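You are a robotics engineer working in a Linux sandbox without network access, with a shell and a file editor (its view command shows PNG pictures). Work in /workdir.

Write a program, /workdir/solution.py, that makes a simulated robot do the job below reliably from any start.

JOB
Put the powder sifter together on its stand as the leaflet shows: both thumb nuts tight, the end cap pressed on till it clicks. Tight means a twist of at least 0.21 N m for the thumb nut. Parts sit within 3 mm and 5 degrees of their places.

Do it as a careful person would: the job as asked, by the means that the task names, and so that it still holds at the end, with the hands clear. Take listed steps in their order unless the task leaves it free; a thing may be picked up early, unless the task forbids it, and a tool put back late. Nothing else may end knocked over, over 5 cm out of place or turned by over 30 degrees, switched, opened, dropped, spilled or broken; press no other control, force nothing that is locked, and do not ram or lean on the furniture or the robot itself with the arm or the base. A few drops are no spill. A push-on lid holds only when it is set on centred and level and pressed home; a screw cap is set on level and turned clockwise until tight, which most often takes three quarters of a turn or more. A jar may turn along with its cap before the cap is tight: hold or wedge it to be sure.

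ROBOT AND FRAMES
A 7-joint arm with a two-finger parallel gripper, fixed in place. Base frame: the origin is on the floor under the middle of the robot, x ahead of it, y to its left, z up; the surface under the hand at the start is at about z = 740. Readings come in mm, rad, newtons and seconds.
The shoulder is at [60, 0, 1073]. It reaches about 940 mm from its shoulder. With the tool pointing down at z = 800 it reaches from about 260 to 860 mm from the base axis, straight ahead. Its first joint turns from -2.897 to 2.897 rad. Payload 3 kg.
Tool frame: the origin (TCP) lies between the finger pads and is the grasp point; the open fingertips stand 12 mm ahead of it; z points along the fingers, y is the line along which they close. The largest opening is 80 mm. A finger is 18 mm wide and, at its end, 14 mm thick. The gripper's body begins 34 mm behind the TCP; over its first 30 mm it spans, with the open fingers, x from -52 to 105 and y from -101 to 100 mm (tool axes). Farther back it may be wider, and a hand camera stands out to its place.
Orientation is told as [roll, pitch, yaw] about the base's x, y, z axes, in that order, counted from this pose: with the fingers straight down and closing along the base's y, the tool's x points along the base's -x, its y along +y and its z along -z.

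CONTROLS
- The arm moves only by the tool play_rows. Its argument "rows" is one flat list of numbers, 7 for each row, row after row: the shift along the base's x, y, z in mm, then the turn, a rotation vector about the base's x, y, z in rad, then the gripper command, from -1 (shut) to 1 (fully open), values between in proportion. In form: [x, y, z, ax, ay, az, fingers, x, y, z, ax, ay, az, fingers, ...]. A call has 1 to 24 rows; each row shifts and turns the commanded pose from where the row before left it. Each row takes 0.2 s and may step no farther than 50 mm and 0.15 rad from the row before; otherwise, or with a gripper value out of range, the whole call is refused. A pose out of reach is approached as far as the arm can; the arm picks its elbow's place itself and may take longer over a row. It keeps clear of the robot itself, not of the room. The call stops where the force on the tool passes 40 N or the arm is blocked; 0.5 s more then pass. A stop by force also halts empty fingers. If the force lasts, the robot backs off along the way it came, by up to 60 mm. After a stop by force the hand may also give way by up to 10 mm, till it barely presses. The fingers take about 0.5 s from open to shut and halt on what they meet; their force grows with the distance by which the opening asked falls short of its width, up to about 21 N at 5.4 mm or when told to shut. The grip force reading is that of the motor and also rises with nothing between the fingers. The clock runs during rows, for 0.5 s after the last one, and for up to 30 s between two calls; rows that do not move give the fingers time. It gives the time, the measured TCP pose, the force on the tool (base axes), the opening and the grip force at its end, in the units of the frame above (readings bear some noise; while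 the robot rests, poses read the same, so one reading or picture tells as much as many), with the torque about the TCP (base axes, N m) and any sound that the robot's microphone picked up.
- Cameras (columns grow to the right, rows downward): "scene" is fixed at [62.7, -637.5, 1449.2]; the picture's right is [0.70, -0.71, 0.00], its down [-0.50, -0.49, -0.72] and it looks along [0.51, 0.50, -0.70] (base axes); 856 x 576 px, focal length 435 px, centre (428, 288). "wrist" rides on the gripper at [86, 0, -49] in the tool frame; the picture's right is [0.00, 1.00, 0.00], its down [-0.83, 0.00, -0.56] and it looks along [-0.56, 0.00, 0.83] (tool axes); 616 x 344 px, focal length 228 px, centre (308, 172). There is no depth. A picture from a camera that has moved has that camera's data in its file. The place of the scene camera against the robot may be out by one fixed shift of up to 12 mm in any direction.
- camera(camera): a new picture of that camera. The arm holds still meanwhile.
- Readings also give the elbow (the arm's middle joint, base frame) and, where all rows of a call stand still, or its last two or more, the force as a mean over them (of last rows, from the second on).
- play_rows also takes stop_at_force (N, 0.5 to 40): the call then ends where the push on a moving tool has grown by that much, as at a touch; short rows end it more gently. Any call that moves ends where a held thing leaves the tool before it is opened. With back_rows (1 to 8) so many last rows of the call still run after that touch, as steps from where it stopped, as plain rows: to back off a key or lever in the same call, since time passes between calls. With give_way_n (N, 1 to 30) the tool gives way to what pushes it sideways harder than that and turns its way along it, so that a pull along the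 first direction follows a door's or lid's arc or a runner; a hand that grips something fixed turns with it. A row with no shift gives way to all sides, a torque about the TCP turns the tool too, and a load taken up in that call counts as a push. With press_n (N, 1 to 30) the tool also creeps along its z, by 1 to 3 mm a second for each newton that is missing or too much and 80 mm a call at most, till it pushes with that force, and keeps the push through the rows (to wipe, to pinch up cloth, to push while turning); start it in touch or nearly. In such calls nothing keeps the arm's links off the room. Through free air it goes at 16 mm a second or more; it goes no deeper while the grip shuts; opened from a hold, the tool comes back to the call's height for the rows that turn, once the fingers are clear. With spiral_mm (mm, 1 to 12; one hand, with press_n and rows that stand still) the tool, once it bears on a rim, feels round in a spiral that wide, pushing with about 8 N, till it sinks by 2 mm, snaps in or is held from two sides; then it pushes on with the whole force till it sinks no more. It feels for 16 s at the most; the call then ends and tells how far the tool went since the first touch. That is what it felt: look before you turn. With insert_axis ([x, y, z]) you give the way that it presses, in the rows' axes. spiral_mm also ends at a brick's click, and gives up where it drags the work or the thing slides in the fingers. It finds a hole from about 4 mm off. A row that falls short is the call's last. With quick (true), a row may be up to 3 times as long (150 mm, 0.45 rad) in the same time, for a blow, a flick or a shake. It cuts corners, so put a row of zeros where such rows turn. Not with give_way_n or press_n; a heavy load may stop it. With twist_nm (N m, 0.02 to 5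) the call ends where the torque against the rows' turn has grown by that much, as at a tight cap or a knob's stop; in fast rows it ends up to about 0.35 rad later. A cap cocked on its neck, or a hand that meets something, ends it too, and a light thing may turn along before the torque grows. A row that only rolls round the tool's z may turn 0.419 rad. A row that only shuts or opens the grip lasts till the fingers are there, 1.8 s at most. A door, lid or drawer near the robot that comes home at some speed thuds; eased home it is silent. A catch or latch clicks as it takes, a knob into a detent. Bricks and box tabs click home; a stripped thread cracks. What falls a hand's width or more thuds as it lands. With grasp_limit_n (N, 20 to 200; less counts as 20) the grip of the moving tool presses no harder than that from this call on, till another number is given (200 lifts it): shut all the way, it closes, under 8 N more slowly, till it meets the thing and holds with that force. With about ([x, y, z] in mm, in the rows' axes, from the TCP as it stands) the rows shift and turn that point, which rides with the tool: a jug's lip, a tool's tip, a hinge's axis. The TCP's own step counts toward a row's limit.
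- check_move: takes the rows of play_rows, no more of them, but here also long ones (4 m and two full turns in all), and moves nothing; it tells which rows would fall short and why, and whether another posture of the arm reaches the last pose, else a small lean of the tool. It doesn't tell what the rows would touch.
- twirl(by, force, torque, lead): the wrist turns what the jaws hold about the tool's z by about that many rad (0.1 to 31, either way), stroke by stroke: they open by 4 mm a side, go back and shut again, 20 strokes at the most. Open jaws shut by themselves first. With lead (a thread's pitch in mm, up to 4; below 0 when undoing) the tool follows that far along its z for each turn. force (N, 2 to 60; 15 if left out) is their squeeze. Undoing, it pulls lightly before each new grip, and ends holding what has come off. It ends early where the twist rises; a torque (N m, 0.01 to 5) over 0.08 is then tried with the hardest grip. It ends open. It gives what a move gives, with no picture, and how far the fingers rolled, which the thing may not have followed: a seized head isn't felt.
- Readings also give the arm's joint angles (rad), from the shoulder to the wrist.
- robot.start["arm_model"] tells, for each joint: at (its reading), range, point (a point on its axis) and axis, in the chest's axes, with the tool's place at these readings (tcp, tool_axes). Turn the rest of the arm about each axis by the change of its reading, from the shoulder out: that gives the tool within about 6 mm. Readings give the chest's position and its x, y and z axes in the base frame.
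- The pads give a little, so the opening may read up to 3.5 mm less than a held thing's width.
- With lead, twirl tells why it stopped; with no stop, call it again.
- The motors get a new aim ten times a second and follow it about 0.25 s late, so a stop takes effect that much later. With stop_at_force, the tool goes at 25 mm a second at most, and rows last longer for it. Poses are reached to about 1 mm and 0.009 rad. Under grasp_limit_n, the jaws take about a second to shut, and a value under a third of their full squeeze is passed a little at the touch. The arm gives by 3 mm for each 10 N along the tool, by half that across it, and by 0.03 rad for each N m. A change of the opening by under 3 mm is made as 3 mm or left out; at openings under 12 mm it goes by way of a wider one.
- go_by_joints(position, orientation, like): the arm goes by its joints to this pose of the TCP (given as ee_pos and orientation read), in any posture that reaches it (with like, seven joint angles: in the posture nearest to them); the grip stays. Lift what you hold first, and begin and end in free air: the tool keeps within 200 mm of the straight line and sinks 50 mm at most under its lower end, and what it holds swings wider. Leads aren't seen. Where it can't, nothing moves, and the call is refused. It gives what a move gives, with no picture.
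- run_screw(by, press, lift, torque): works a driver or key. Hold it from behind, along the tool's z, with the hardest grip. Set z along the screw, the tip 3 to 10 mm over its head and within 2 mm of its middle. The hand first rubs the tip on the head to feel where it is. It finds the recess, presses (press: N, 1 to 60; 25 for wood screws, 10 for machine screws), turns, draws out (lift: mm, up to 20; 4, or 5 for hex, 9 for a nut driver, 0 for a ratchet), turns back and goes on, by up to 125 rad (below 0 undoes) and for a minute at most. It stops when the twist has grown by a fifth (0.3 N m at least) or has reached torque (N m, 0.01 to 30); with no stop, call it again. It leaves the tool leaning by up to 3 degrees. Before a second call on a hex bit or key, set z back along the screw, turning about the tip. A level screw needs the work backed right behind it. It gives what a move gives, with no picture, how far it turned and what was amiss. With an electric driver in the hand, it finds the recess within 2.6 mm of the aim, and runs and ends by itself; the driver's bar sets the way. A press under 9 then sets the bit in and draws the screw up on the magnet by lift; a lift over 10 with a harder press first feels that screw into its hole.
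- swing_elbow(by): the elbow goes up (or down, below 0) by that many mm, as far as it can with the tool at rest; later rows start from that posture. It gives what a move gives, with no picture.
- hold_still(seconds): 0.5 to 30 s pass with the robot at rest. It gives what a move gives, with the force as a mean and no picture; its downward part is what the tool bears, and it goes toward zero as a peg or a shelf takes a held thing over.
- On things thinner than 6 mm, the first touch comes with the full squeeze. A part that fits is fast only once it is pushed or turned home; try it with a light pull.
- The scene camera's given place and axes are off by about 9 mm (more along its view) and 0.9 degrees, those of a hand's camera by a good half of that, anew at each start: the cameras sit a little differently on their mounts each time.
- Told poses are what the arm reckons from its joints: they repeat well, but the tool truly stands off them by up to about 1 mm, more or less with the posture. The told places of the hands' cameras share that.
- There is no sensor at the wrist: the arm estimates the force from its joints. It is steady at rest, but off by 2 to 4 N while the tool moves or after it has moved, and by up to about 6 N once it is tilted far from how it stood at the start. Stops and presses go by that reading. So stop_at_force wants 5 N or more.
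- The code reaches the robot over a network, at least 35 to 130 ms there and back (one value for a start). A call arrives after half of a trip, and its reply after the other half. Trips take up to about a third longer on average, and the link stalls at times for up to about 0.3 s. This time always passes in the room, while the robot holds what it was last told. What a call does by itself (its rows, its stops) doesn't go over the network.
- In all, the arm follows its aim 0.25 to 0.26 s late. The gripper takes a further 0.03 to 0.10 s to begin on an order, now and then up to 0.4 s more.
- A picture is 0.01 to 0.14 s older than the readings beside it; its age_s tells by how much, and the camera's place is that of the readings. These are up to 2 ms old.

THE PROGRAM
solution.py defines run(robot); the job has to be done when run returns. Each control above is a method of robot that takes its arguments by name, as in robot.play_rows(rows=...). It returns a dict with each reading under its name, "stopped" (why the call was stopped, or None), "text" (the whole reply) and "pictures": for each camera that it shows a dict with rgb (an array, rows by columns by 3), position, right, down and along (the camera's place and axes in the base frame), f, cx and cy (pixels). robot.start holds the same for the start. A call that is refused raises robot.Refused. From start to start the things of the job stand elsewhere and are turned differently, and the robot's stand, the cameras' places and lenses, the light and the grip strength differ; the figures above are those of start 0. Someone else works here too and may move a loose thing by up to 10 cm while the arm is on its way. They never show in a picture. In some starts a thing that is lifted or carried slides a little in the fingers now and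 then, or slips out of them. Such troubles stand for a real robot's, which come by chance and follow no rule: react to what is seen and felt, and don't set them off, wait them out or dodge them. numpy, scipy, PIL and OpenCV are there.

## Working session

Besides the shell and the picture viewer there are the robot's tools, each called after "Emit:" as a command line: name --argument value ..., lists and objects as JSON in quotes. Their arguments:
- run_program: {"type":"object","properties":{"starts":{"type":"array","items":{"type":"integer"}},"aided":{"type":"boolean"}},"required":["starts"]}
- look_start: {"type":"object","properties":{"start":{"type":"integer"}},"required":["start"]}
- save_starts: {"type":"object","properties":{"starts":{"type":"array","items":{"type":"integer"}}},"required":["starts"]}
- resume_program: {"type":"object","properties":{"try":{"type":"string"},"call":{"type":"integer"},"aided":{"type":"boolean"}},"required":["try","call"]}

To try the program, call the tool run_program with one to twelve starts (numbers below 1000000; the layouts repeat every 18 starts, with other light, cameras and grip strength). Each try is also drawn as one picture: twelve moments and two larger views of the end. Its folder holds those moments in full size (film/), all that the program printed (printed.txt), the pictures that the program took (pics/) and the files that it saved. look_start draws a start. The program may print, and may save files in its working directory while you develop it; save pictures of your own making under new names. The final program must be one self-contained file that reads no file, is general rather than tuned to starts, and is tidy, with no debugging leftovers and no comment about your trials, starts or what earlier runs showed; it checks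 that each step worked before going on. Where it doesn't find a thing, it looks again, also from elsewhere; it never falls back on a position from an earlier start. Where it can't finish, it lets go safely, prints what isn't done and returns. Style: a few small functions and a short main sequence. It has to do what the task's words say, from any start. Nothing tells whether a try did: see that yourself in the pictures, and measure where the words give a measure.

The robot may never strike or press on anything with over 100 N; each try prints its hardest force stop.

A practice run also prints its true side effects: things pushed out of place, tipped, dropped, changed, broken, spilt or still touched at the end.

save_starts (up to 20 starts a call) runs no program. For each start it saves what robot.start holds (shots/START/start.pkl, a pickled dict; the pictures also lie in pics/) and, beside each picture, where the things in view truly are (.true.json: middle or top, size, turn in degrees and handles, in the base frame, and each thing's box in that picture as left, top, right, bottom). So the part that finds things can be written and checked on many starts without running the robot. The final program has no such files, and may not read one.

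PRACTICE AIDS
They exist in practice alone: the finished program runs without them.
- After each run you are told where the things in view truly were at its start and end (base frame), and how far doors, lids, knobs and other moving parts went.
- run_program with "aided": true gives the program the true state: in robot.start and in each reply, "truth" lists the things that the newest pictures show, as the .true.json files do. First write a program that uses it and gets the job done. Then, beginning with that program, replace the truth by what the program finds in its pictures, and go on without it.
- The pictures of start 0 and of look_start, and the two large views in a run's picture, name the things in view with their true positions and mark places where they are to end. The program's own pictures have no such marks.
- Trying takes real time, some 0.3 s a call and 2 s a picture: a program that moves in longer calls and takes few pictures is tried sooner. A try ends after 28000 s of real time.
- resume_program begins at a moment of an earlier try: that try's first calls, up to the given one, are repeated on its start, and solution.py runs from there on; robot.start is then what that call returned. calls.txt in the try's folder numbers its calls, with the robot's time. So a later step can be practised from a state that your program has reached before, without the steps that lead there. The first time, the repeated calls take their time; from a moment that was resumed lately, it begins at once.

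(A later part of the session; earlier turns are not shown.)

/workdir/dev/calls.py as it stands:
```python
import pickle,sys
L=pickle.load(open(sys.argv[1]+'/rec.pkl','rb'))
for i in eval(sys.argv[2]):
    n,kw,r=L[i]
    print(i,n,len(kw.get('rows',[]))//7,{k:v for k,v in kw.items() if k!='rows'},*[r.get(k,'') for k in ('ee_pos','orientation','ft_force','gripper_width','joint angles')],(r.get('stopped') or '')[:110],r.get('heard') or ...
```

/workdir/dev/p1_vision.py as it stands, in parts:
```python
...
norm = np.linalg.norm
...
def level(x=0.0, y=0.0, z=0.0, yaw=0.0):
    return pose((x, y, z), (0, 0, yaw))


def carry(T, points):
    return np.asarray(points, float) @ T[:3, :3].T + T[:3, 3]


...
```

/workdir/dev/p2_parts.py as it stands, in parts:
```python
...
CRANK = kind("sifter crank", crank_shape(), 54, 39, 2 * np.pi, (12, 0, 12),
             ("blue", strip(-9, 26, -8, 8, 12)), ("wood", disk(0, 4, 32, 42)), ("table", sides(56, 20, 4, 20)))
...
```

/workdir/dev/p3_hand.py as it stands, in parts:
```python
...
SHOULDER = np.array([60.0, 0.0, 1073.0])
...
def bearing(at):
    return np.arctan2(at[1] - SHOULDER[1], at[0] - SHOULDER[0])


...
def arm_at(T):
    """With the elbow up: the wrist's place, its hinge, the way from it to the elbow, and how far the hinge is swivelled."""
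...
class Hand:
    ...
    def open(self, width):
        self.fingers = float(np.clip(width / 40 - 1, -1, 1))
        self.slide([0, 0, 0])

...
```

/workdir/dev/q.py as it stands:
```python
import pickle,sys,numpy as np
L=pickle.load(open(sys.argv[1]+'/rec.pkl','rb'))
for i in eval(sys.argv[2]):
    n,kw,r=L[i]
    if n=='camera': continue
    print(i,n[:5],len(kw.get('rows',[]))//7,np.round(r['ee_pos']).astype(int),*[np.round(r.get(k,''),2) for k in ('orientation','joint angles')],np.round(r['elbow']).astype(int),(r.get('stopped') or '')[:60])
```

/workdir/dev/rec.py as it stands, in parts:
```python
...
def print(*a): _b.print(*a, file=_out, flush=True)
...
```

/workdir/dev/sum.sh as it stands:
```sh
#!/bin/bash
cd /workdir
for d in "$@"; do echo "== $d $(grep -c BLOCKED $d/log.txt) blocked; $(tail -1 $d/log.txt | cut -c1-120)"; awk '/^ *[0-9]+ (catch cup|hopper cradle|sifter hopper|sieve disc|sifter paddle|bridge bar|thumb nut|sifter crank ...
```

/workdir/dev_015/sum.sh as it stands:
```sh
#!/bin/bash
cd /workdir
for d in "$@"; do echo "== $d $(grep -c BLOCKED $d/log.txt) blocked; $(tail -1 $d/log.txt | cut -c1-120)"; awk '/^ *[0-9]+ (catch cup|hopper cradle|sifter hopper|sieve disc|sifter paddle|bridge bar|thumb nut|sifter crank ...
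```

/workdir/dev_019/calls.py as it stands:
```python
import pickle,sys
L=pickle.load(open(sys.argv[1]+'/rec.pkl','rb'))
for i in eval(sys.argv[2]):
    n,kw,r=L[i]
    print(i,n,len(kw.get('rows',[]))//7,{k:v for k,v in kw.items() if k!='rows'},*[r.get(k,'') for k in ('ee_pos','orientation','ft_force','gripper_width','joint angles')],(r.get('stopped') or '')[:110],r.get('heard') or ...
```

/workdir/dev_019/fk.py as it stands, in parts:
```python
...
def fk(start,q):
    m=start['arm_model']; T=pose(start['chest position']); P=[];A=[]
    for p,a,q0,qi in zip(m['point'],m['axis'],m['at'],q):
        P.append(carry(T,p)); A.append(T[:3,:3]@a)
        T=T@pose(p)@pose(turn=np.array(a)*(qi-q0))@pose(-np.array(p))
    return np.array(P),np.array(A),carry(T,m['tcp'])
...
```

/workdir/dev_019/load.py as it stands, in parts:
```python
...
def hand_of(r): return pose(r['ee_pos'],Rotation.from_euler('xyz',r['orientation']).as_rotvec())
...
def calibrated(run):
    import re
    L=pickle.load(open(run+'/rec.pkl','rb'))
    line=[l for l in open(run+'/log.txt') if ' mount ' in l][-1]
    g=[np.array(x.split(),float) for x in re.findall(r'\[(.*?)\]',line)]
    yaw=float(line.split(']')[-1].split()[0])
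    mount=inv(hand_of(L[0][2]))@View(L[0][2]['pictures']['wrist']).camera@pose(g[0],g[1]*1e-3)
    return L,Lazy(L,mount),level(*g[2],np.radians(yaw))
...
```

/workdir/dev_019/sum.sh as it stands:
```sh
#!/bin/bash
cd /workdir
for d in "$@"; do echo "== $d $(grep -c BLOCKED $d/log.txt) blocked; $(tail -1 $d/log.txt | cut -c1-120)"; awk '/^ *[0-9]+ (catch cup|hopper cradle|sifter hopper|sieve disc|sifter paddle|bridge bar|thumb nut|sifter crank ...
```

```bash
cd /workdir; grep -l watchdog runs/022_*/log.txt; N=12 dev/sum.sh runs/022_*; grep -h " rest " runs/022_*/log.txt | awk '{printf "%s ",$NF}'; echo; grep -h " press " runs/022_*/log.txt | grep snap | cut -c1-80
```

```text
== runs/022_start100 10 blocked; Stopped: the fingers met something over the end cap. Not done: end cap.
cup 19 MAKE ROOM hopper cradle 372.59
cup 29 held [-1.4 -0.3 -0.0 -0.9] [-0.0 -0.1 0.6 2.0] 0.37 0.94 SLID
cup 38 BLOCKED [-1.7 0.9 16.1] 0.21
cup 47 BLOCKED [-3.8 1.7 16.5] 0.32
cup 52 BLOCKED [-1.2 2.0 23.2] 0.33
cup 59 BLOCKED [-3.5 0.7 24.1] 0.15
cup 67 held [1.0 -0.3 0.1 4.5] [0.2 0.8 0.4 0.0] 0.12 0.85 SUNK
cup 67 BLOCKED [-2.3 1.0 2.8] 0.72
cup 74 BLOCKED [-2.2 -0.3 2.8] 0.25
cup 79 BLOCKED [-0.3 1.8 2.8] 0.20
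cup 84 BLOCKED [-1.2 0.7 2.7] 0.16
cup 90 BLOCKED [2.1 0.9 2.9] 0.16
== runs/022_start95 0 blocked; Stopped: the end cap is not to be seen. Not done: end cap.
cup 17 MAKE ROOM end cap 330.97
cup 29 TROUBLE the arm was stopped on its way (stopped in row 11: the held thing left the tool; the commanded pose is now the measured one)
cup 52 TROUBLE the end cap is not to be seen
cradle 101 EMPTY 0.00 [380.6 721.9 790.4] stopped in row 4: the held thing left the tool; the commanded pose is now the measured one
cradle 101 TROUBLE the hopper cradle is not in the fingers
hopper 166 held [1.3 1.2 -0.0 -0.1] [0.6 -0.0 0.3 0.0] 0.36 0.94 SLID
hopper 168 held [-0.1 0.1 -0.0 -9.3] [0.2 -0.5 -0.5 -0.0] 0.30 0.93 SUNK
paddle 202 held [0.4 0.4 -0.0 -13.8] [0.4 0.0 -0.8 -7.0] 0.26 0.90 SLID
cap 338 TROUBLE the end cap is not to be seen
cap 361 TROUBLE the end cap is not to be seen
cap 383 TROUBLE the end cap is not to be seen
cap 405 TROUBLE the end cap is not to be seen
== runs/022_start96 0 blocked; The sifter is put together.
hopper 74 MOVED [-63.5 -3.9 -0.3]
hopper 85 held [1.2 0.9 0.0 0.3] [0.3 -0.0 0.3 0.0] 0.32 0.91 SLID
== runs/022_start97 0 blocked; The sifter is put together.
cradle 47 TROUBLE the hopper cradle is not where it was seen
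== runs/022_start98 0 blocked; The sifter is put together.
== runs/022_start99 0 blocked; The sifter is put together.
cradle 69 held [-0.1 0.5 -0.0 -0.6] [-1.7 -0.1 -0.0 -0.0] 0.48 0.85 SLID
0.56 0.49 0.32 0.34 0.48 0.63 0.51 0.48 0.41 0.48 0.31 0.45 
275   press 14 [0.5 1.0 28.1] [0.0 -2.3 14.8] snap
289   press 14 [0.6 1.0 26.3] [-1.4 -3.5 14.3] snap
272   press 14 [0.2 1.0 27.5] [-0.7 -2.6 13.8] snap
289   press 14 [-0.0 0.8 27.3] [0.1 -1.2 13.8] snap
```

```bash
cd /workdir; cut -c1-200 runs/022_start100/log.txt | awk '$1<=135' | grep -v "drift\|elbow"; python3 dev/q.py runs/022_start95 "range(24,33)"
```

```text
 10 mount [-2.1 -4.5 0.2] [2.1 -10.0 -0.7] [254.5 565.4 739.8] -45.00 0.90
 19 survey 3 bar[495. 433.]0.98 disc[316. 370.]0.94 cup[ 41. 575.]0.88 cap[387. 451.]0.86 cradle[248. 759.]0.83 crank[402. 617.]0.83 nut[110. 603.]0.77 hopper[ 69. 849.]0.75 paddle[487. 285.]0.71 nut[
 19 catch cup
 19 MAKE ROOM hopper cradle 372.59
 19   grip 72.81 [12.4 -39.9 16.9] gaps [9.8 22.2 28.9 31.4 35.2 27.0] twist -1.31 lean 21.00 stretch 686.27
 24   approach [0.3 0.2 1.0] [248.3 759.7 740.7] 0.91
 29   held [-1.4 -0.3 -0.0 -0.9] [-0.0 -0.1 0.6 2.0] 0.37 0.94 SLID
 29   seating 0.00 [10.3 22.5 27.6 29.7 21.9 99.0] 0.49
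 33   held [0.0 0.2 0.0 -0.0] [-0.0 0.0 -0.0 0.0] 0.08 0.08 
 37   lowered [0.1 0.3 18.3] [-1.6 1.1 16.0] [-0.3 0.4 4.3] stopped in row 5: the force on the tool changed by
 38   held [-0.1 -0.1 -0.0 -0.0] [-0.0 -0.0 0.1 -0.0] 0.06 0.06 
 38   BLOCKED [-1.7 0.9 16.1] 0.21
 40   held [-0.0 -0.1 0.0 0.0] [0.0 0.0 -0.1 -0.0] 0.08 0.08 
 46   lowered [-3.1 1.5 20.0] [-3.6 1.8 16.6] [-0.5 -1.6 5.9] stopped in row 7: the force on the tool changed by
 47   held [-0.0 -0.1 -0.0 -0.0] [-0.0 -0.0 0.1 -0.0] 0.07 0.07 
 47   BLOCKED [-3.8 1.7 16.5] 0.32
 49   held [-0.0 -0.1 0.0 0.0] [0.1 0.0 -0.1 -0.0] 0.08 0.08 
 51   lowered [-1.4 1.4 23.0] [-1.2 1.9 23.1] [-1.5 -1.3 2.0] stopped in row 3: the force on the tool changed by
 52   held [0.0 -0.1 0.1 0.0] [0.1 -0.0 0.0 -0.0] 0.10 0.10 
 52   BLOCKED [-1.2 2.0 23.2] 0.33
 54   held [-0.0 -0.1 0.1 0.0] [0.1 0.0 -0.0 -0.0] 0.09 0.09 
 58   lowered [-4.1 1.4 24.2] [-3.5 0.7 24.1] [-1.7 -0.7 4.8] stopped in row 3: the force on the tool changed by
 59   held [0.0 -0.1 0.0 0.0] [0.1 -0.0 0.0 -0.0] 0.09 0.09 
 59   BLOCKED [-3.5 0.7 24.1] 0.15
 61   held [-0.0 -0.2 0.0 0.0] [0.0 0.0 -0.0 -0.0] 0.09 0.09 
 66   lowered [-2.3 0.8 23.7] [-2.8 1.0 -1.8] [0.1 -1.9 0.7] stopped in row 18: the force on the tool changed b
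 67   held [1.0 -0.3 0.1 4.5] [0.2 0.8 0.4 0.0] 0.12 0.85 SUNK
 67   BLOCKED [-2.3 1.0 2.8] 0.72
 69   held [0.1 -0.0 -0.1 -0.0] [0.1 0.1 0.1 -0.0] 0.84 0.84 
 73   lowered [-2.8 -0.7 7.9] [-2.2 -0.3 2.9] [0.2 -2.2 1.2] stopped in row 6: the force on the tool changed by
 74   held [0.2 0.0 -0.1 -0.0] [0.1 0.1 0.1 -0.0] 0.86 0.86 
 74   BLOCKED [-2.2 -0.3 2.8] 0.25
 76   held [0.1 -0.0 -0.1 -0.0] [0.1 0.1 0.1 -0.0] 0.84 0.84 
 78   lowered [-0.9 1.1 7.9] [-0.3 1.7 2.8] [-0.8 -0.8 2.0] stopped in row 7: the force on the tool changed by
 79   held [0.1 0.0 -0.1 -0.0] [0.1 0.1 0.1 -0.0] 0.86 0.86 
 79   BLOCKED [-0.3 1.8 2.8] 0.20
 81   held [0.1 -0.0 -0.1 -0.0] [0.1 0.1 0.1 -0.0] 0.84 0.84 
 83   lowered [-1.5 0.5 6.8] [-1.2 0.6 2.7] [0.7 -1.9 2.2] stopped in row 5: the force on the tool changed by
 84   held [0.2 0.0 -0.1 -0.0] [0.1 0.1 0.1 -0.0] 0.86 0.86 
 84   BLOCKED [-1.2 0.7 2.7] 0.16
 86   held [0.1 -0.0 -0.1 -0.0] [0.1 0.1 0.1 -0.0] 0.84 0.84 
 89   lowered [1.6 0.8 7.1] [2.1 0.9 2.9] [0.0 -0.7 2.4] stopped in row 4: the force on the tool changed by
 90   held [0.1 0.0 -0.1 -0.0] [0.1 0.1 0.1 -0.0] 0.86 0.86 
 90   BLOCKED [2.1 0.9 2.9] 0.16
 92   held [0.1 -0.0 -0.1 -0.0] [0.1 0.1 0.1 -0.0] 0.84 0.84 
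 94   lowered [-0.9 3.4 7.7] [-0.6 3.1 2.8] [-0.9 -2.3 1.3] stopped in row 7: the force on the tool changed by
 95   held [0.1 0.0 -0.1 -0.0] [0.1 0.1 0.1 -0.0] 0.86 0.86 
 95   BLOCKED [-0.6 3.2 2.8] 0.07
 96 TROUBLE the hopper cradle does not go into its place
 97   seating 10.49 [6.9 19.1 23.5 29.4 28.2 22.6] -1.37
101   held [0.2 0.0 -0.1 -0.0] [0.1 0.1 0.2 0.0] 0.88 0.88 
106   lowered [-0.6 0.5 20.1] [-0.5 0.2 2.0] [-1.0 1.1 1.6] stopped in row 13: the force on the tool changed b
107   held [0.2 0.0 -0.1 -0.0] [0.1 0.1 0.2 0.0] 0.91 0.91 
119 survey 3 bar[495. 433.]0.97 disc[316. 370.]0.97 cap[386. 451.]0.84 cradle[248. 760.]0.84 crank[402. 617.]0.83 nut[111. 603.]0.81 paddle[487. 285.]0.77 cup[ 44. 553.]0.77 hopper[ 70. 849.]0.71 nut[
119 MAKE ROOM hopper cradle 364.83
119   grip 72.75 [12.4 -39.9 16.9] gaps [9.9 22.2 29.2 31.4 35.7 27.4] twist -1.31 lean 21.00 stretch 687.01
124   approach [-0.1 -0.0 1.0] [247.7 759.9 740.7] 0.91
131   held [-2.3 -0.4 -0.0 -1.0] [-0.0 -0.1 1.0 2.9] 0.17 0.94 SLID
131   seating 0.00 [10.0 22.1 29.8 31.3 21.7 99.0] 0.46
132 TROUBLE the arm was stopped on its way (stopped in row 7: the held thing left the tool; the commanded pose is now the measured one)
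24 play_ 1 [338 596 780] [0.   0.37 0.79] [ 0.98  0.94  0.18  1.35 -0.03  1.21  0.33] [ 218  260 1192] 
25 play_ 8 [338 597 757] [0.   0.37 0.79] [ 0.98  0.99  0.17  1.33 -0.04  1.18  0.33] [ 221  264 1178] 
26 play_ 3 [338 597 757] [0.   0.37 0.79] [ 0.98  0.99  0.17  1.33 -0.04  1.18  0.33] [ 221  264 1178] 
27 play_ 4 [338 597 792] [0.   0.37 0.79] [ 0.97  0.92  0.18  1.36 -0.03  1.22  0.33] [ 217  257 1199] 
29 play_ 22 [414 400 980] [0.01 0.37 0.05] [0.7  0.22 0.08 2.   0.25 1.21 0.6 ] [ 170  100 1364] stopped in row 11: the held thing left the tool; the command
30 play_ 3 [414 401 979] [0.01 0.37 0.06] [0.7  0.22 0.08 2.   0.24 1.21 0.6 ] [ 170  100 1364] 
31 play_ 3 [ 414  400 1040] [0.01 0.37 0.06] [0.69 0.15 0.08 1.93 0.24 1.35 0.63] [ 155   86 1373] 
32 play_ 14 [  61  711 1049] [0.   0.28 0.78] [ 1.29  0.77  0.4   1.   -0.07  1.6   0.83] [ 106  273 1247] 
```

```bash
cd /workdir; cut -c1-200 runs/022_start100/log.txt | awk '$1>135' | grep -v "drift\|elbow\|twirl\|held\|twists\|base " | tail -75 | cut -c1-170
```

```text
343 sifter paddle
343   grip 0.68 [0.0 0.0 51.5] gaps [59.2 73.2 99.2 94.6 157.2 99.0] twist 0.70 lean 0.00 stretch 430.16
348   approach [0.6 0.6 -0.2] [487.9 285.4 751.4] 0.94
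353   seating 0.55 [10.0 26.3 22.7 49.3 85.4 99.0] 0.07
358   lowered [-0.0 -0.3 36.9] [-0.1 -0.5 -1.0] [-0.6 1.3 1.6] stopped in row 22: the force on the tool changed b
362   rests [0.0 0.1 -0.2] 0.20 0.84
362 bridge bar
362   grip 7.70 [0.0 0.0 14.0] gaps [9.8 23.8 49.8 49.8 101.5 50.1] twist 1.54 lean 0.00 stretch 538.75
367   approach [0.0 -1.1 0.5] [495.4 433.1 740.3] 0.99
371 TROUBLE the bridge bar is not in the fingers
381 survey 3 bar[494. 433.]0.98 cap[386. 451.]0.87 nut[111. 603.]0.77 crank[401. 619.]0.72 nut[153. 533.]0.61
381   strays bridge bar [494. 432.]0.47
391   inspected bridge bar [494.0 432.5 740.8] 0.57 0.94
391   grip 7.71 [0.0 0.0 14.0] gaps [10.8 24.8 50.8 50.8 102.0 50.8] twist 1.54 lean 0.00 stretch 536.35
397   approach [0.0 -0.2 -0.7] [494.0 432.3 740.1] 0.99
404   seating 1.60 [9.3 13.4 15.5 15.5 81.5 99.0] 1.12
410   lowered [0.2 0.3 36.8] [-0.4 0.4 0.5] [-0.8 -0.6 1.4] stopped in row 6: the force on the tool changed by
414   rests [-0.5 0.1 0.1] -0.15 0.91
414 thumb nut
414   grip 9.69 [0.0 0.0 16.0] gaps [11.9 17.8 34.0 19.3 24.3 75.1] twist -1.22 lean 0.00 stretch 528.44
419   approach [0.4 -0.2 0.4] [111.2 602.5 740.3] 0.55
424   seating 0.76 [8.0 18.2 34.6 28.6 100.5 99.0] 1.00
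431   lowered [-0.1 -0.4 19.4] [-0.5 -0.3 8.5] [-1.1 0.8 0.8] stopped in row 13: the force on the tool changed b
435   over [0.1 0.1 25.5]
447   rest -0.11 0.56
449   rests [0.3 0.2 0.5] 0.00 0.59
449 thumb nut
449   grip 45.57 [0.0 0.0 18.0] gaps [11.8 25.0 16.4 15.0 13.7 55.2] twist -0.35 lean 14.00 stretch 430.04
454   approach [-0.1 -0.4 0.3] [153.3 532.7 740.2] 0.62
461   seating 0.58 [6.2 19.2 36.2 36.2 102.2 99.0] 0.46
466   lowered [-0.0 -0.2 19.3] [-0.2 -0.6 8.1] [0.9 -0.6 1.0] stopped in row 10: the force on the tool changed b
471   over [-0.5 -0.1 25.8]
483   rest -0.08 0.49
485   rests [0.5 0.2 0.5] 0.00 0.67
485 sifter crank
485   grip 82.36 [42.0 0.0 32.9] gaps [26.0 38.3 25.7 11.7 33.7 50.1] twist 0.02 lean 21.00 stretch 666.53
490   approach [1.2 -1.0 0.3] [402.4 617.7 740.1] 0.95
496   seating 0.08 [10.8 26.5 34.1 32.2 93.6 99.0] 0.66
503   lowered [-0.4 0.6 23.8] [-0.2 0.7 0.6] [-0.9 -1.4 2.2] stopped in row 18: the force on the tool changed b
507   rests [-0.0 0.8 0.3] -0.14 0.96
507 end cap
507   grip 8.87 [0.0 0.0 14.0] gaps [9.8 23.8 47.1 23.7 25.1 32.4] twist 1.15 lean 0.00 stretch 482.10
512   approach [-0.1 0.4 0.0] [387.0 451.1 739.8] 0.97
514 TROUBLE the fingers met something over the end cap
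525 survey 3 cap[386. 451.]0.83
525   strays end cap [388. 453.]0.77
535   inspected end cap [386.8 450.8 740.7] 0.53 0.91
535   grip 8.87 [0.0 0.0 14.0] gaps [10.7 24.7 46.9 23.5 24.9 32.9] twist 1.15 lean 0.00 stretch 481.79
541   approach [0.2 0.4 -0.9] [387.0 451.2 739.8] 0.98
545 TROUBLE the fingers met something over the end cap
555 survey 3 cap[386. 451.]0.83
555   strays end cap [388. 453.]0.77
565   inspected end cap [386.8 450.7 740.9] 0.27 0.93
565   grip 8.87 [0.0 0.0 14.0] gaps [10.9 24.9 46.9 23.5 24.9 32.9] twist 1.15 lean 0.00 stretch 481.72
571   approach [0.1 0.2 -1.0] [386.9 450.9 739.9] 0.99
575 TROUBLE the fingers met something over the end cap
585 survey 3 cap[386. 451.]0.85
585   strays end cap [388. 453.]0.79
595   inspected end cap [387.1 450.9 740.5] 0.39 0.91
595   grip 8.87 [0.0 0.0 14.0] gaps [10.5 24.5 47.0 23.6 25.0 32.6] twist 1.15 lean 0.00 stretch 482.06
601   approach [-0.1 -0.0 -0.7] [387.0 450.9 739.8] 0.97
603 TROUBLE the fingers met something over the end cap
613 survey 3 cap[386. 451.]0.84
613   strays end cap [388. 453.]0.76
623   inspected end cap [386.8 450.6 740.7] 0.38 0.90
623   grip 8.87 [0.0 0.0 14.0] gaps [10.7 24.7 47.1 23.6 25.1 33.0] twist 1.15 lean 0.00 stretch 481.64
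629   approach [-0.1 0.6 -1.3] [386.7 451.2 739.4] 0.97
631 TROUBLE the fingers met something over the end cap
641 survey 3 cap[387. 451.]0.82
641   strays end cap [388. 453.]0.77
651   inspected end cap [386.8 450.8 740.1] 0.55 0.89
651   grip 8.87 [0.0 0.0 14.0] gaps [10.1 24.1 46.9 23.5 24.9 32.6] twist 1.15 lean 0.00 stretch 481.95
657   approach [0.1 0.2 0.0] [386.9 451.0 740.1] 0.97
660 TROUBLE the fingers met something over the end cap
Stopped: the fingers met something over the end cap. Not done: end cap.
```

```bash
cd /workdir; python3 dev/calls.py runs/022_start100 "[508,510,511,513,514,515,516,544,545,574,575,603,631,660]" | cut -c1-260; grep elbow runs/022_start100/log.txt | tail -8; cat dev/fk.py | head -40
```

```text
508 play_rows 10 {} [387.3, 450.2, 841.2] [0.0, 0.0, 2.092] [-0.9, 1.7, 0.1] 36.8 [-1.564, -0.49, 2.524, 2.176, 0.492, 0.613, -1.489]  
510 camera 0 {'camera': 'wrist'}       
511 play_rows 3 {} [387.0, 451.4, 776.7] [-0.002, -0.002, 2.092] [-0.7, 0.7, -1.0] 36.8 [-1.621, -0.648, 2.611, 2.129, 0.653, 0.527, -1.593]  
513 play_rows 1 {} [387.2, 451.1, 776.9] [-0.002, -0.002, 2.092] [-1.1, 0.9, -1.7] 36.8 [-1.599, -0.654, 2.588, 2.128, 0.677, 0.536, -1.609]  
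514 play_rows 8 {'stop_at_force': 10} [379.5, 450.9, 775.9] [-0.006, -0.009, 2.101] [-0.7, 0.4, -0.6] 36.8 [-1.539, -0.667, 2.546, 2.14, 0.75, 0.539, -1.66] stopped in row 7: the arm was blocked (forearm on something outside); the commanded pose is now the mea
515 play_rows 3 {} [379.6, 451.0, 775.9] [-0.006, -0.009, 2.101] [-0.6, 0.4, -0.6] 46.8 [-1.539, -0.667, 2.546, 2.14, 0.75, 0.539, -1.66]  
516 play_rows 3 {} [379.2, 450.6, 836.2] [-0.006, -0.009, 2.101] [-0.1, -0.4, -1.3] 46.8 [-1.433, -0.539, 2.412, 2.183, 0.634, 0.625, -1.581]  
544 play_rows 1 {} [386.9, 451.3, 776.9] [0.0, -0.002, 2.091] [-0.9, 1.0, 0.9] 36.7 [-1.569, -0.668, 2.559, 2.124, 0.712, 0.552, -1.63]  
545 play_rows 8 {'stop_at_force': 10} [382.8, 452.0, 779.6] [-0.007, -0.009, 2.089] [-0.8, 0.7, -0.3] 36.7 [-1.517, -0.675, 2.515, 2.131, 0.771, 0.562, -1.662] stopped in row 6: the arm was blocked (forearm on something outside); the commanded pose is now the 
574 play_rows 1 {} [387.1, 451.2, 776.9] [0.0, -0.005, 2.099] [-1.5, -0.2, 0.0] 36.5 [-1.571, -0.668, 2.559, 2.122, 0.717, 0.552, -1.644]  
575 play_rows 8 {'stop_at_force': 10} [384.2, 452.1, 779.5] [-0.007, -0.012, 2.096] [-0.4, -0.7, -0.3] 36.5 [-1.517, -0.677, 2.513, 2.128, 0.78, 0.564, -1.677] stopped in row 6: the arm was blocked (forearm on something outside); the commanded pose is now the 
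603 play_rows 8 {'stop_at_force': 10} [377.4, 447.3, 774.3] [0.0, 0.003, 2.092] [-0.7, 0.0, -0.5] 36.5 [-1.515, -0.675, 2.524, 2.145, 0.759, 0.55, -1.653] stopped in row 6: the arm was blocked (forearm on something outside); the commanded pose is now the measu
631 play_rows 8 {'stop_at_force': 10} [379.4, 451.1, 776.3] [-0.009, -0.012, 2.092] [0.8, 0.0, -0.4] 37.5 [-1.531, -0.668, 2.539, 2.142, 0.764, 0.541, -1.662] stopped in row 7: the arm was blocked (forearm on something outside); the commanded pose is now the m
660 play_rows 8 {'stop_at_force': 10} [383.4, 453.0, 779.5] [-0.004, -0.009, 2.096] [-0.2, -0.8, -1.4] 37.2 [-1.524, -0.675, 2.52, 2.126, 0.761, 0.564, -1.662] stopped in row 6: the arm was blocked (forearm on something outside); the commanded pose is now the 
622   elbow 81.49 56.18 [-1.4 -0.269 2.353 2.185 0.271 0.785 1.126] -0.19 None
626   elbow 88.47 65.57 [-1.688 -0.449 2.648 2.183 0.375 0.59 -1.403] -0.26 None
635   elbow 46.15 45.24 [-1.236 -0.93 2.382 0.846 0.744 1.768 0.592] -0.17 None
638   elbow 87.28 27.42 [-1.489 -0.248 2.674 1.791 0.22 1.391 0.33] -0.07 None
644   elbow 52.25 52.20 [-1.56 -0.297 2.48 2.119 0.253 0.798 -3.081] -0.18 None
647   elbow 92.58 67.81 [-1.614 -0.405 2.555 2.222 0.386 0.609 -1.084] -0.27 None
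650   elbow 75.71 46.94 [-1.487 -0.25 2.447 2.185 0.223 0.777 1.166] -0.16 None
654   elbow 83.40 63.70 [-1.695 -0.449 2.656 2.185 0.374 0.59 -1.408] -0.25 None
exec(open('/workdir/dev/load.py').read())
def fk(start,q):
    m=start['arm_model']; T=pose(start['chest position']); P=[];A=[]
    for p,a,q0,qi in zip(m['point'],m['axis'],m['at'],q):
        P.append(carry(T,p)); A.append(T[:3,:3]@a)
        T=T@pose(p)@pose(turn=np.array(a)*(qi-q0))@pose(-np.array(p))
    return np.array(P),np.array(A),carry(T,m['tcp'])
if __name__=='__main__':
    L,D,stand=calibrated(sys.argv[1])
    for c in eval(sys.argv[2]):
        P,A,tcp=fk(L[0][2],L[c][2]['joint angles']); print(c,tcp.round(),L[c][2]['ee_pos']); print('elbow',P[3].round(),'W',P[4].round(),'j7',P[6].round(),'ax5',A[4].round(2),'ax6',A[5].round(2))
        for x in (-80,80):
            top=carry(stand,(x,0,192)); d=top-P[4]; print(' post top',top.round(),'rel W: along forearm',(d@A[4]).round(),'along ax6',(d@A[5]).round(),'third',(d@np.cross(A[4],A[5])).round())
```

View /workdir/runs/022_start100/film.png

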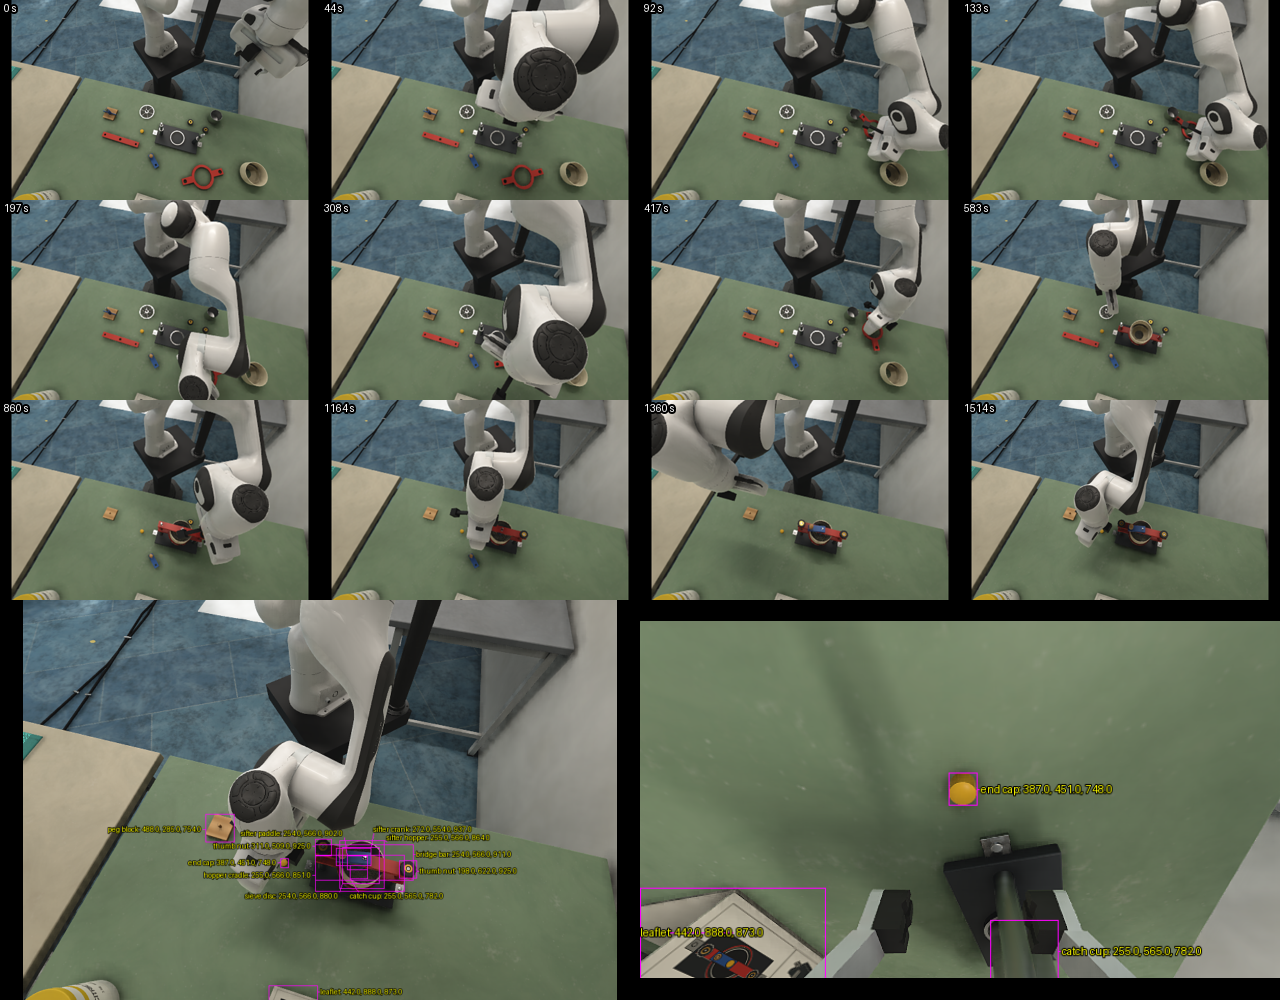

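```bash
cd /workdir; cat > /tmp/t1.py <<'E'
__name__='x'
exec(open('/workdir/dev/fk.py').read())
L,D,stand=calibrated('runs/022_start100')
for c,yaw in ((511,0),(513,0),(514,0),(545,9),(660,9)):
    r=L[c][2]; P,A,tcp=fk(L[0][2],r['joint angles']); T=hand_of(r)
    pts=carry(stand@level(0,0,177,np.radians(yaw)),CRANK.cloud)
    w,h,f,_=arm_at(T)
    def gap(w,h,f):
        o=pts-w
        for way,a,b in ((h,-10,85),(f,0,200)): o=o-np.outer(np.clip(o@way,a,b),way)
        k=norm(o,axis=1).argmin(); d=pts[k]-w
        return round(norm(o,axis=1).min()-50),np.round([d@h,d@f,d@np.cross(h,f)])
    fa=-A[4]*np.sign(A[4]@(P[4]-P[3])); ht=A[5]*np.sign(A[5]@h)
    print(c,'model',w.round(),h.round(2),f.round(2),gap(w,h,f),'true',P[4].round(),ht.round(2),fa.round(2),gap(P[4],ht,fa))
# posture statistics at the grips
for run in sorted(glob.glob('runs/022_*')):
    L=pickle.load(open(run+'/rec.pkl','rb')); out=[]
    for i,(n,kw,r) in enumerate(L):
        if kw.get('stop_at_force')==10:
            T=hand_of(r); a=(r['elbow']-SHOULDER)@level(yaw=bearing(arm_at(T)[0]))[:3,1]; q=r['joint angles']; out.append('%d/%.1f/%.1f'%(a,q[2],q[4]))
    print(run[-3:],' '.join(out))
L,D,stand=calibrated('runs/022_start100')
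ims=[D[i].rgb for i in (29,33,52,67)]
cv2.imwrite('/tmp/m.jpg',np.vstack([np.hstack(ims[:2]),np.hstack(ims[2:])])[...,::-1])
E
python3 /tmp/t1.py
```

```text
511 model [335. 380. 983.] [-0.81  0.59  0.  ] [-0.24 -0.33  0.91] (55, array([130., -66.,  67.])) true [310. 409. 983.] [-0.48  0.88  0.  ] [-0.44 -0.24  0.86] (7, array([117., -45.,  12.]))
513 model [335. 379. 984.] [-0.81  0.59  0.  ] [-0.24 -0.33  0.91] (55, array([130., -67.,  67.])) true [309. 410. 984.] [-0.46  0.89  0.  ] [-0.45 -0.24  0.86] (6, array([117., -45.,  10.]))
514 model [327. 378. 982.] [-0.81  0.59  0.01] [-0.23 -0.33  0.92] (58, array([125., -67.,  74.])) true [300. 411. 983.] [-0.43  0.9   0.01] [-0.47 -0.23  0.85] (5, array([112., -46.,  12.]))
545 model [330. 379. 986.] [-0.81  0.59  0.01] [-0.24 -0.34  0.91] (63, array([125., -73.,  76.])) true [303. 413. 986.] [-0.41  0.91  0.01] [-0.49 -0.23  0.84] (9, array([118., -49.,   8.]))
660 model [331. 380. 986.] [-0.8   0.59  0.01] [-0.24 -0.34  0.91] (61, array([125., -73.,  73.])) true [304. 414. 987.] [-0.42  0.91  0.01] [-0.48 -0.23  0.84] (9, array([118., -48.,   7.]))
100 63/2.5/1.0 66/2.4/1.1 48/2.5/0.7 88/2.5/0.9 109/2.5/0.7 113/2.5/0.7 48/2.5/0.9 108/2.6/0.8 108/2.5/0.8 93/2.5/0.6 117/2.6/0.8 116/2.6/0.7 123/2.5/0.8 165/2.6/1.2 86/2.5/0.6 114/2.5/0.8 117/2.5/0.8 118/2.5/0.8 118/2.5/0.8 114/2.5/0.8 117/2.5/0.8
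t95 -25/0.2/-0.0 1/-0.0/0.0 -10/0.1/0.0 -25/0.3/-0.2 -8/0.1/-0.0 23/-0.1/0.3 60/-0.4/0.4 28/-0.2/0.2 -3/0.0/-0.0 -45/0.2/-0.4 -51/0.3/-0.3
t96 -10/0.1/-0.1 -12/0.1/-0.1 -42/0.3/-0.3 11/-0.1/-0.0 18/-0.1/0.1 17/-0.1/0.2 -39/0.2/-0.4 -44/0.2/-0.3 -30/0.2/-0.3 -26/0.1/-0.4
t97 -14/0.1/-0.1 -6/0.1/-0.1 -16/0.1/-0.1 18/-0.1/0.2 33/-0.2/0.2 14/-0.1/0.1 -6/0.1/-0.1 -63/0.3/-0.1 -34/0.2/-0.3 -30/0.1/-0.2
t98 -22/0.2/-0.3 2/-0.0/0.0 -34/0.3/-0.3 36/-0.2/0.3 19/-0.1/0.1 -6/0.0/-0.0 -22/0.1/-0.4 -22/0.1/-0.1 -14/0.1/-0.1 45/-0.2/0.3
t99 -41/0.2/-0.3 -34/0.2/-0.3 -28/0.2/-0.2 8/-0.0/0.1 22/-0.3/0.2 18/-0.1/0.1 -60/0.3/-0.5 -31/0.2/-0.2 -28/0.2/-0.1 -23/0.1/0.0
```

View /tmp/m.jpg

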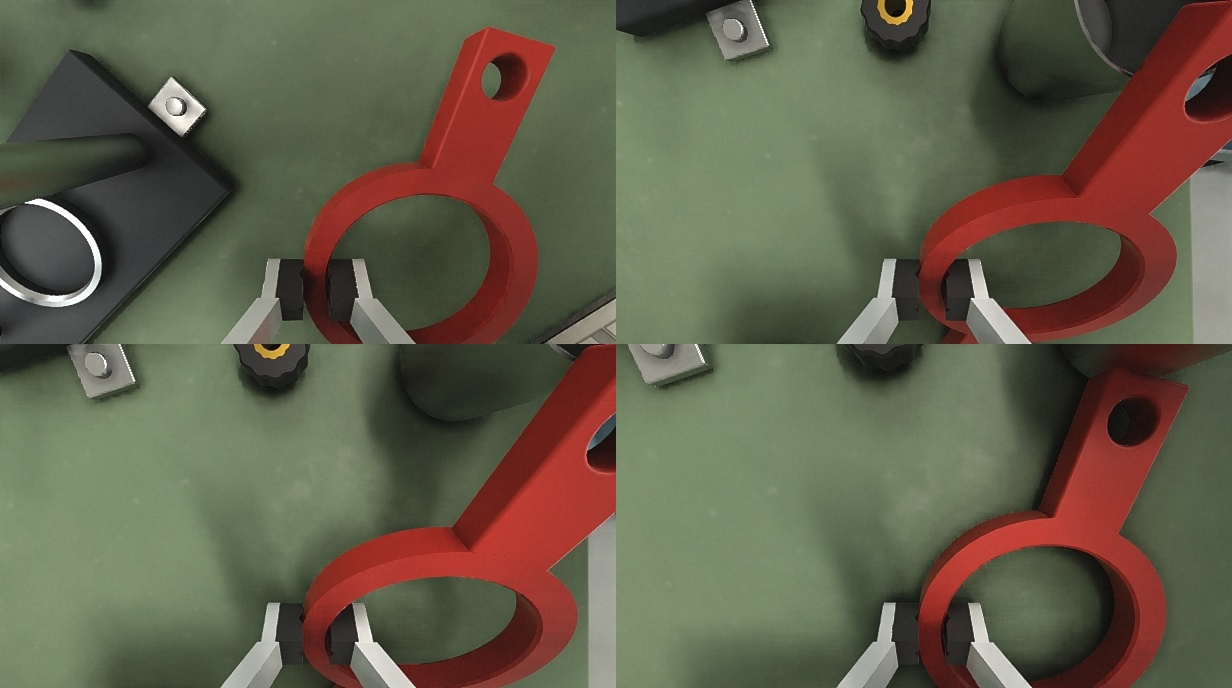

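```bash
cd /workdir; python3 dev/q.py runs/022_start100 "range(0,22)" | cut -c1-130; ls runs/012_*/bench.pkl | wc -l; ls runs/012_* -d | tr '\n' ' '
```

```text
0 start 0 [ -14  512 1086] [-0.  0.  0.] [ 0.35 -0.37  1.26  2.13  0.39  1.16  1.42] [ -53   43 1376] 
1 play_ 8 [152 491 968] [ 0.   -0.32  0.72] [ 0.19 -0.22  1.25  2.53 -0.01  0.44  0.75] [   4   69 1387] 
3 play_ 11 [ 176  608 1010] [ 0.    0.   -0.39] [-0.8  -0.52  2.05  1.85  0.52  1.09  1.44] [ -18  187 1329] 
5 play_ 16 [ 261  601 1016] [0.   0.51 1.22] [-1.47 -0.81  2.43  1.13  0.41  1.87 -0.2 ] [  86  276 1246] 
7 play_ 10 [ 286  505 1008] [-0.   -0.    2.01] [-1.11 -0.13  2.24  2.13  0.13  0.92 -0.96] [  76  112 1379] 
9 play_ 12 [ 328  608 1010] [ 0.01  0.   -2.76] [-1.41 -0.51  2.45  1.66  0.35  1.11 -2.57] [  78  215 1318] 
11 play_ 24 [  27  723 1050] [-0.01  0.28  0.78] [-1.21 -0.97  2.27  0.82  0.83  1.81  0.58] [  15  295 1207] 
12 play_ 1 [  27  723 1050] [-0.01  0.28  0.78] [-1.21 -0.97  2.27  0.82  0.83  1.81  0.58] [  16  295 1207] 
13 swing 0 [  27  723 1049] [-0.01  0.28  0.78] [-1.4  -0.85  2.76  0.85  0.46  1.71  0.68] [  40  289 1223] 
15 play_ 9 [ 231  542 1050] [0.   0.28 0.78] [-1.08 -0.36  2.19  1.78  0.38  1.44  0.22] [  45  170 1352] 
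16 swing 0 [ 231  541 1050] [-0.    0.28  0.78] [-1.23 -0.3   2.37  1.78  0.31  1.41  0.27] [  63  162 1357] 
18 play_ 10 [ 436  336 1049] [0.   0.28 0.78] [-1.39 -0.11  2.1   2.01  0.07  1.36 -0.12] [ 117   87 1383] 
20 play_ 16 [248 718 842] [-0.    0.36  0.01] [-1.5  -1.12  2.43  1.09  1.    1.39  0.85] [  93  315 1154] 
21 swing 0 [249 718 842] [-0.    0.36  0.01] [-1.65 -1.03  2.72  1.11  0.74  1.28  0.92] [ 119  306 1170] 
12
runs/012_start37 runs/012_start39 runs/012_start40 runs/012_start41 runs/012_start42 runs/012_start43 runs/012_start46 runs/012_start47 runs/012_start48 runs/012_start49 runs/012_start51 runs/012_start52 
```

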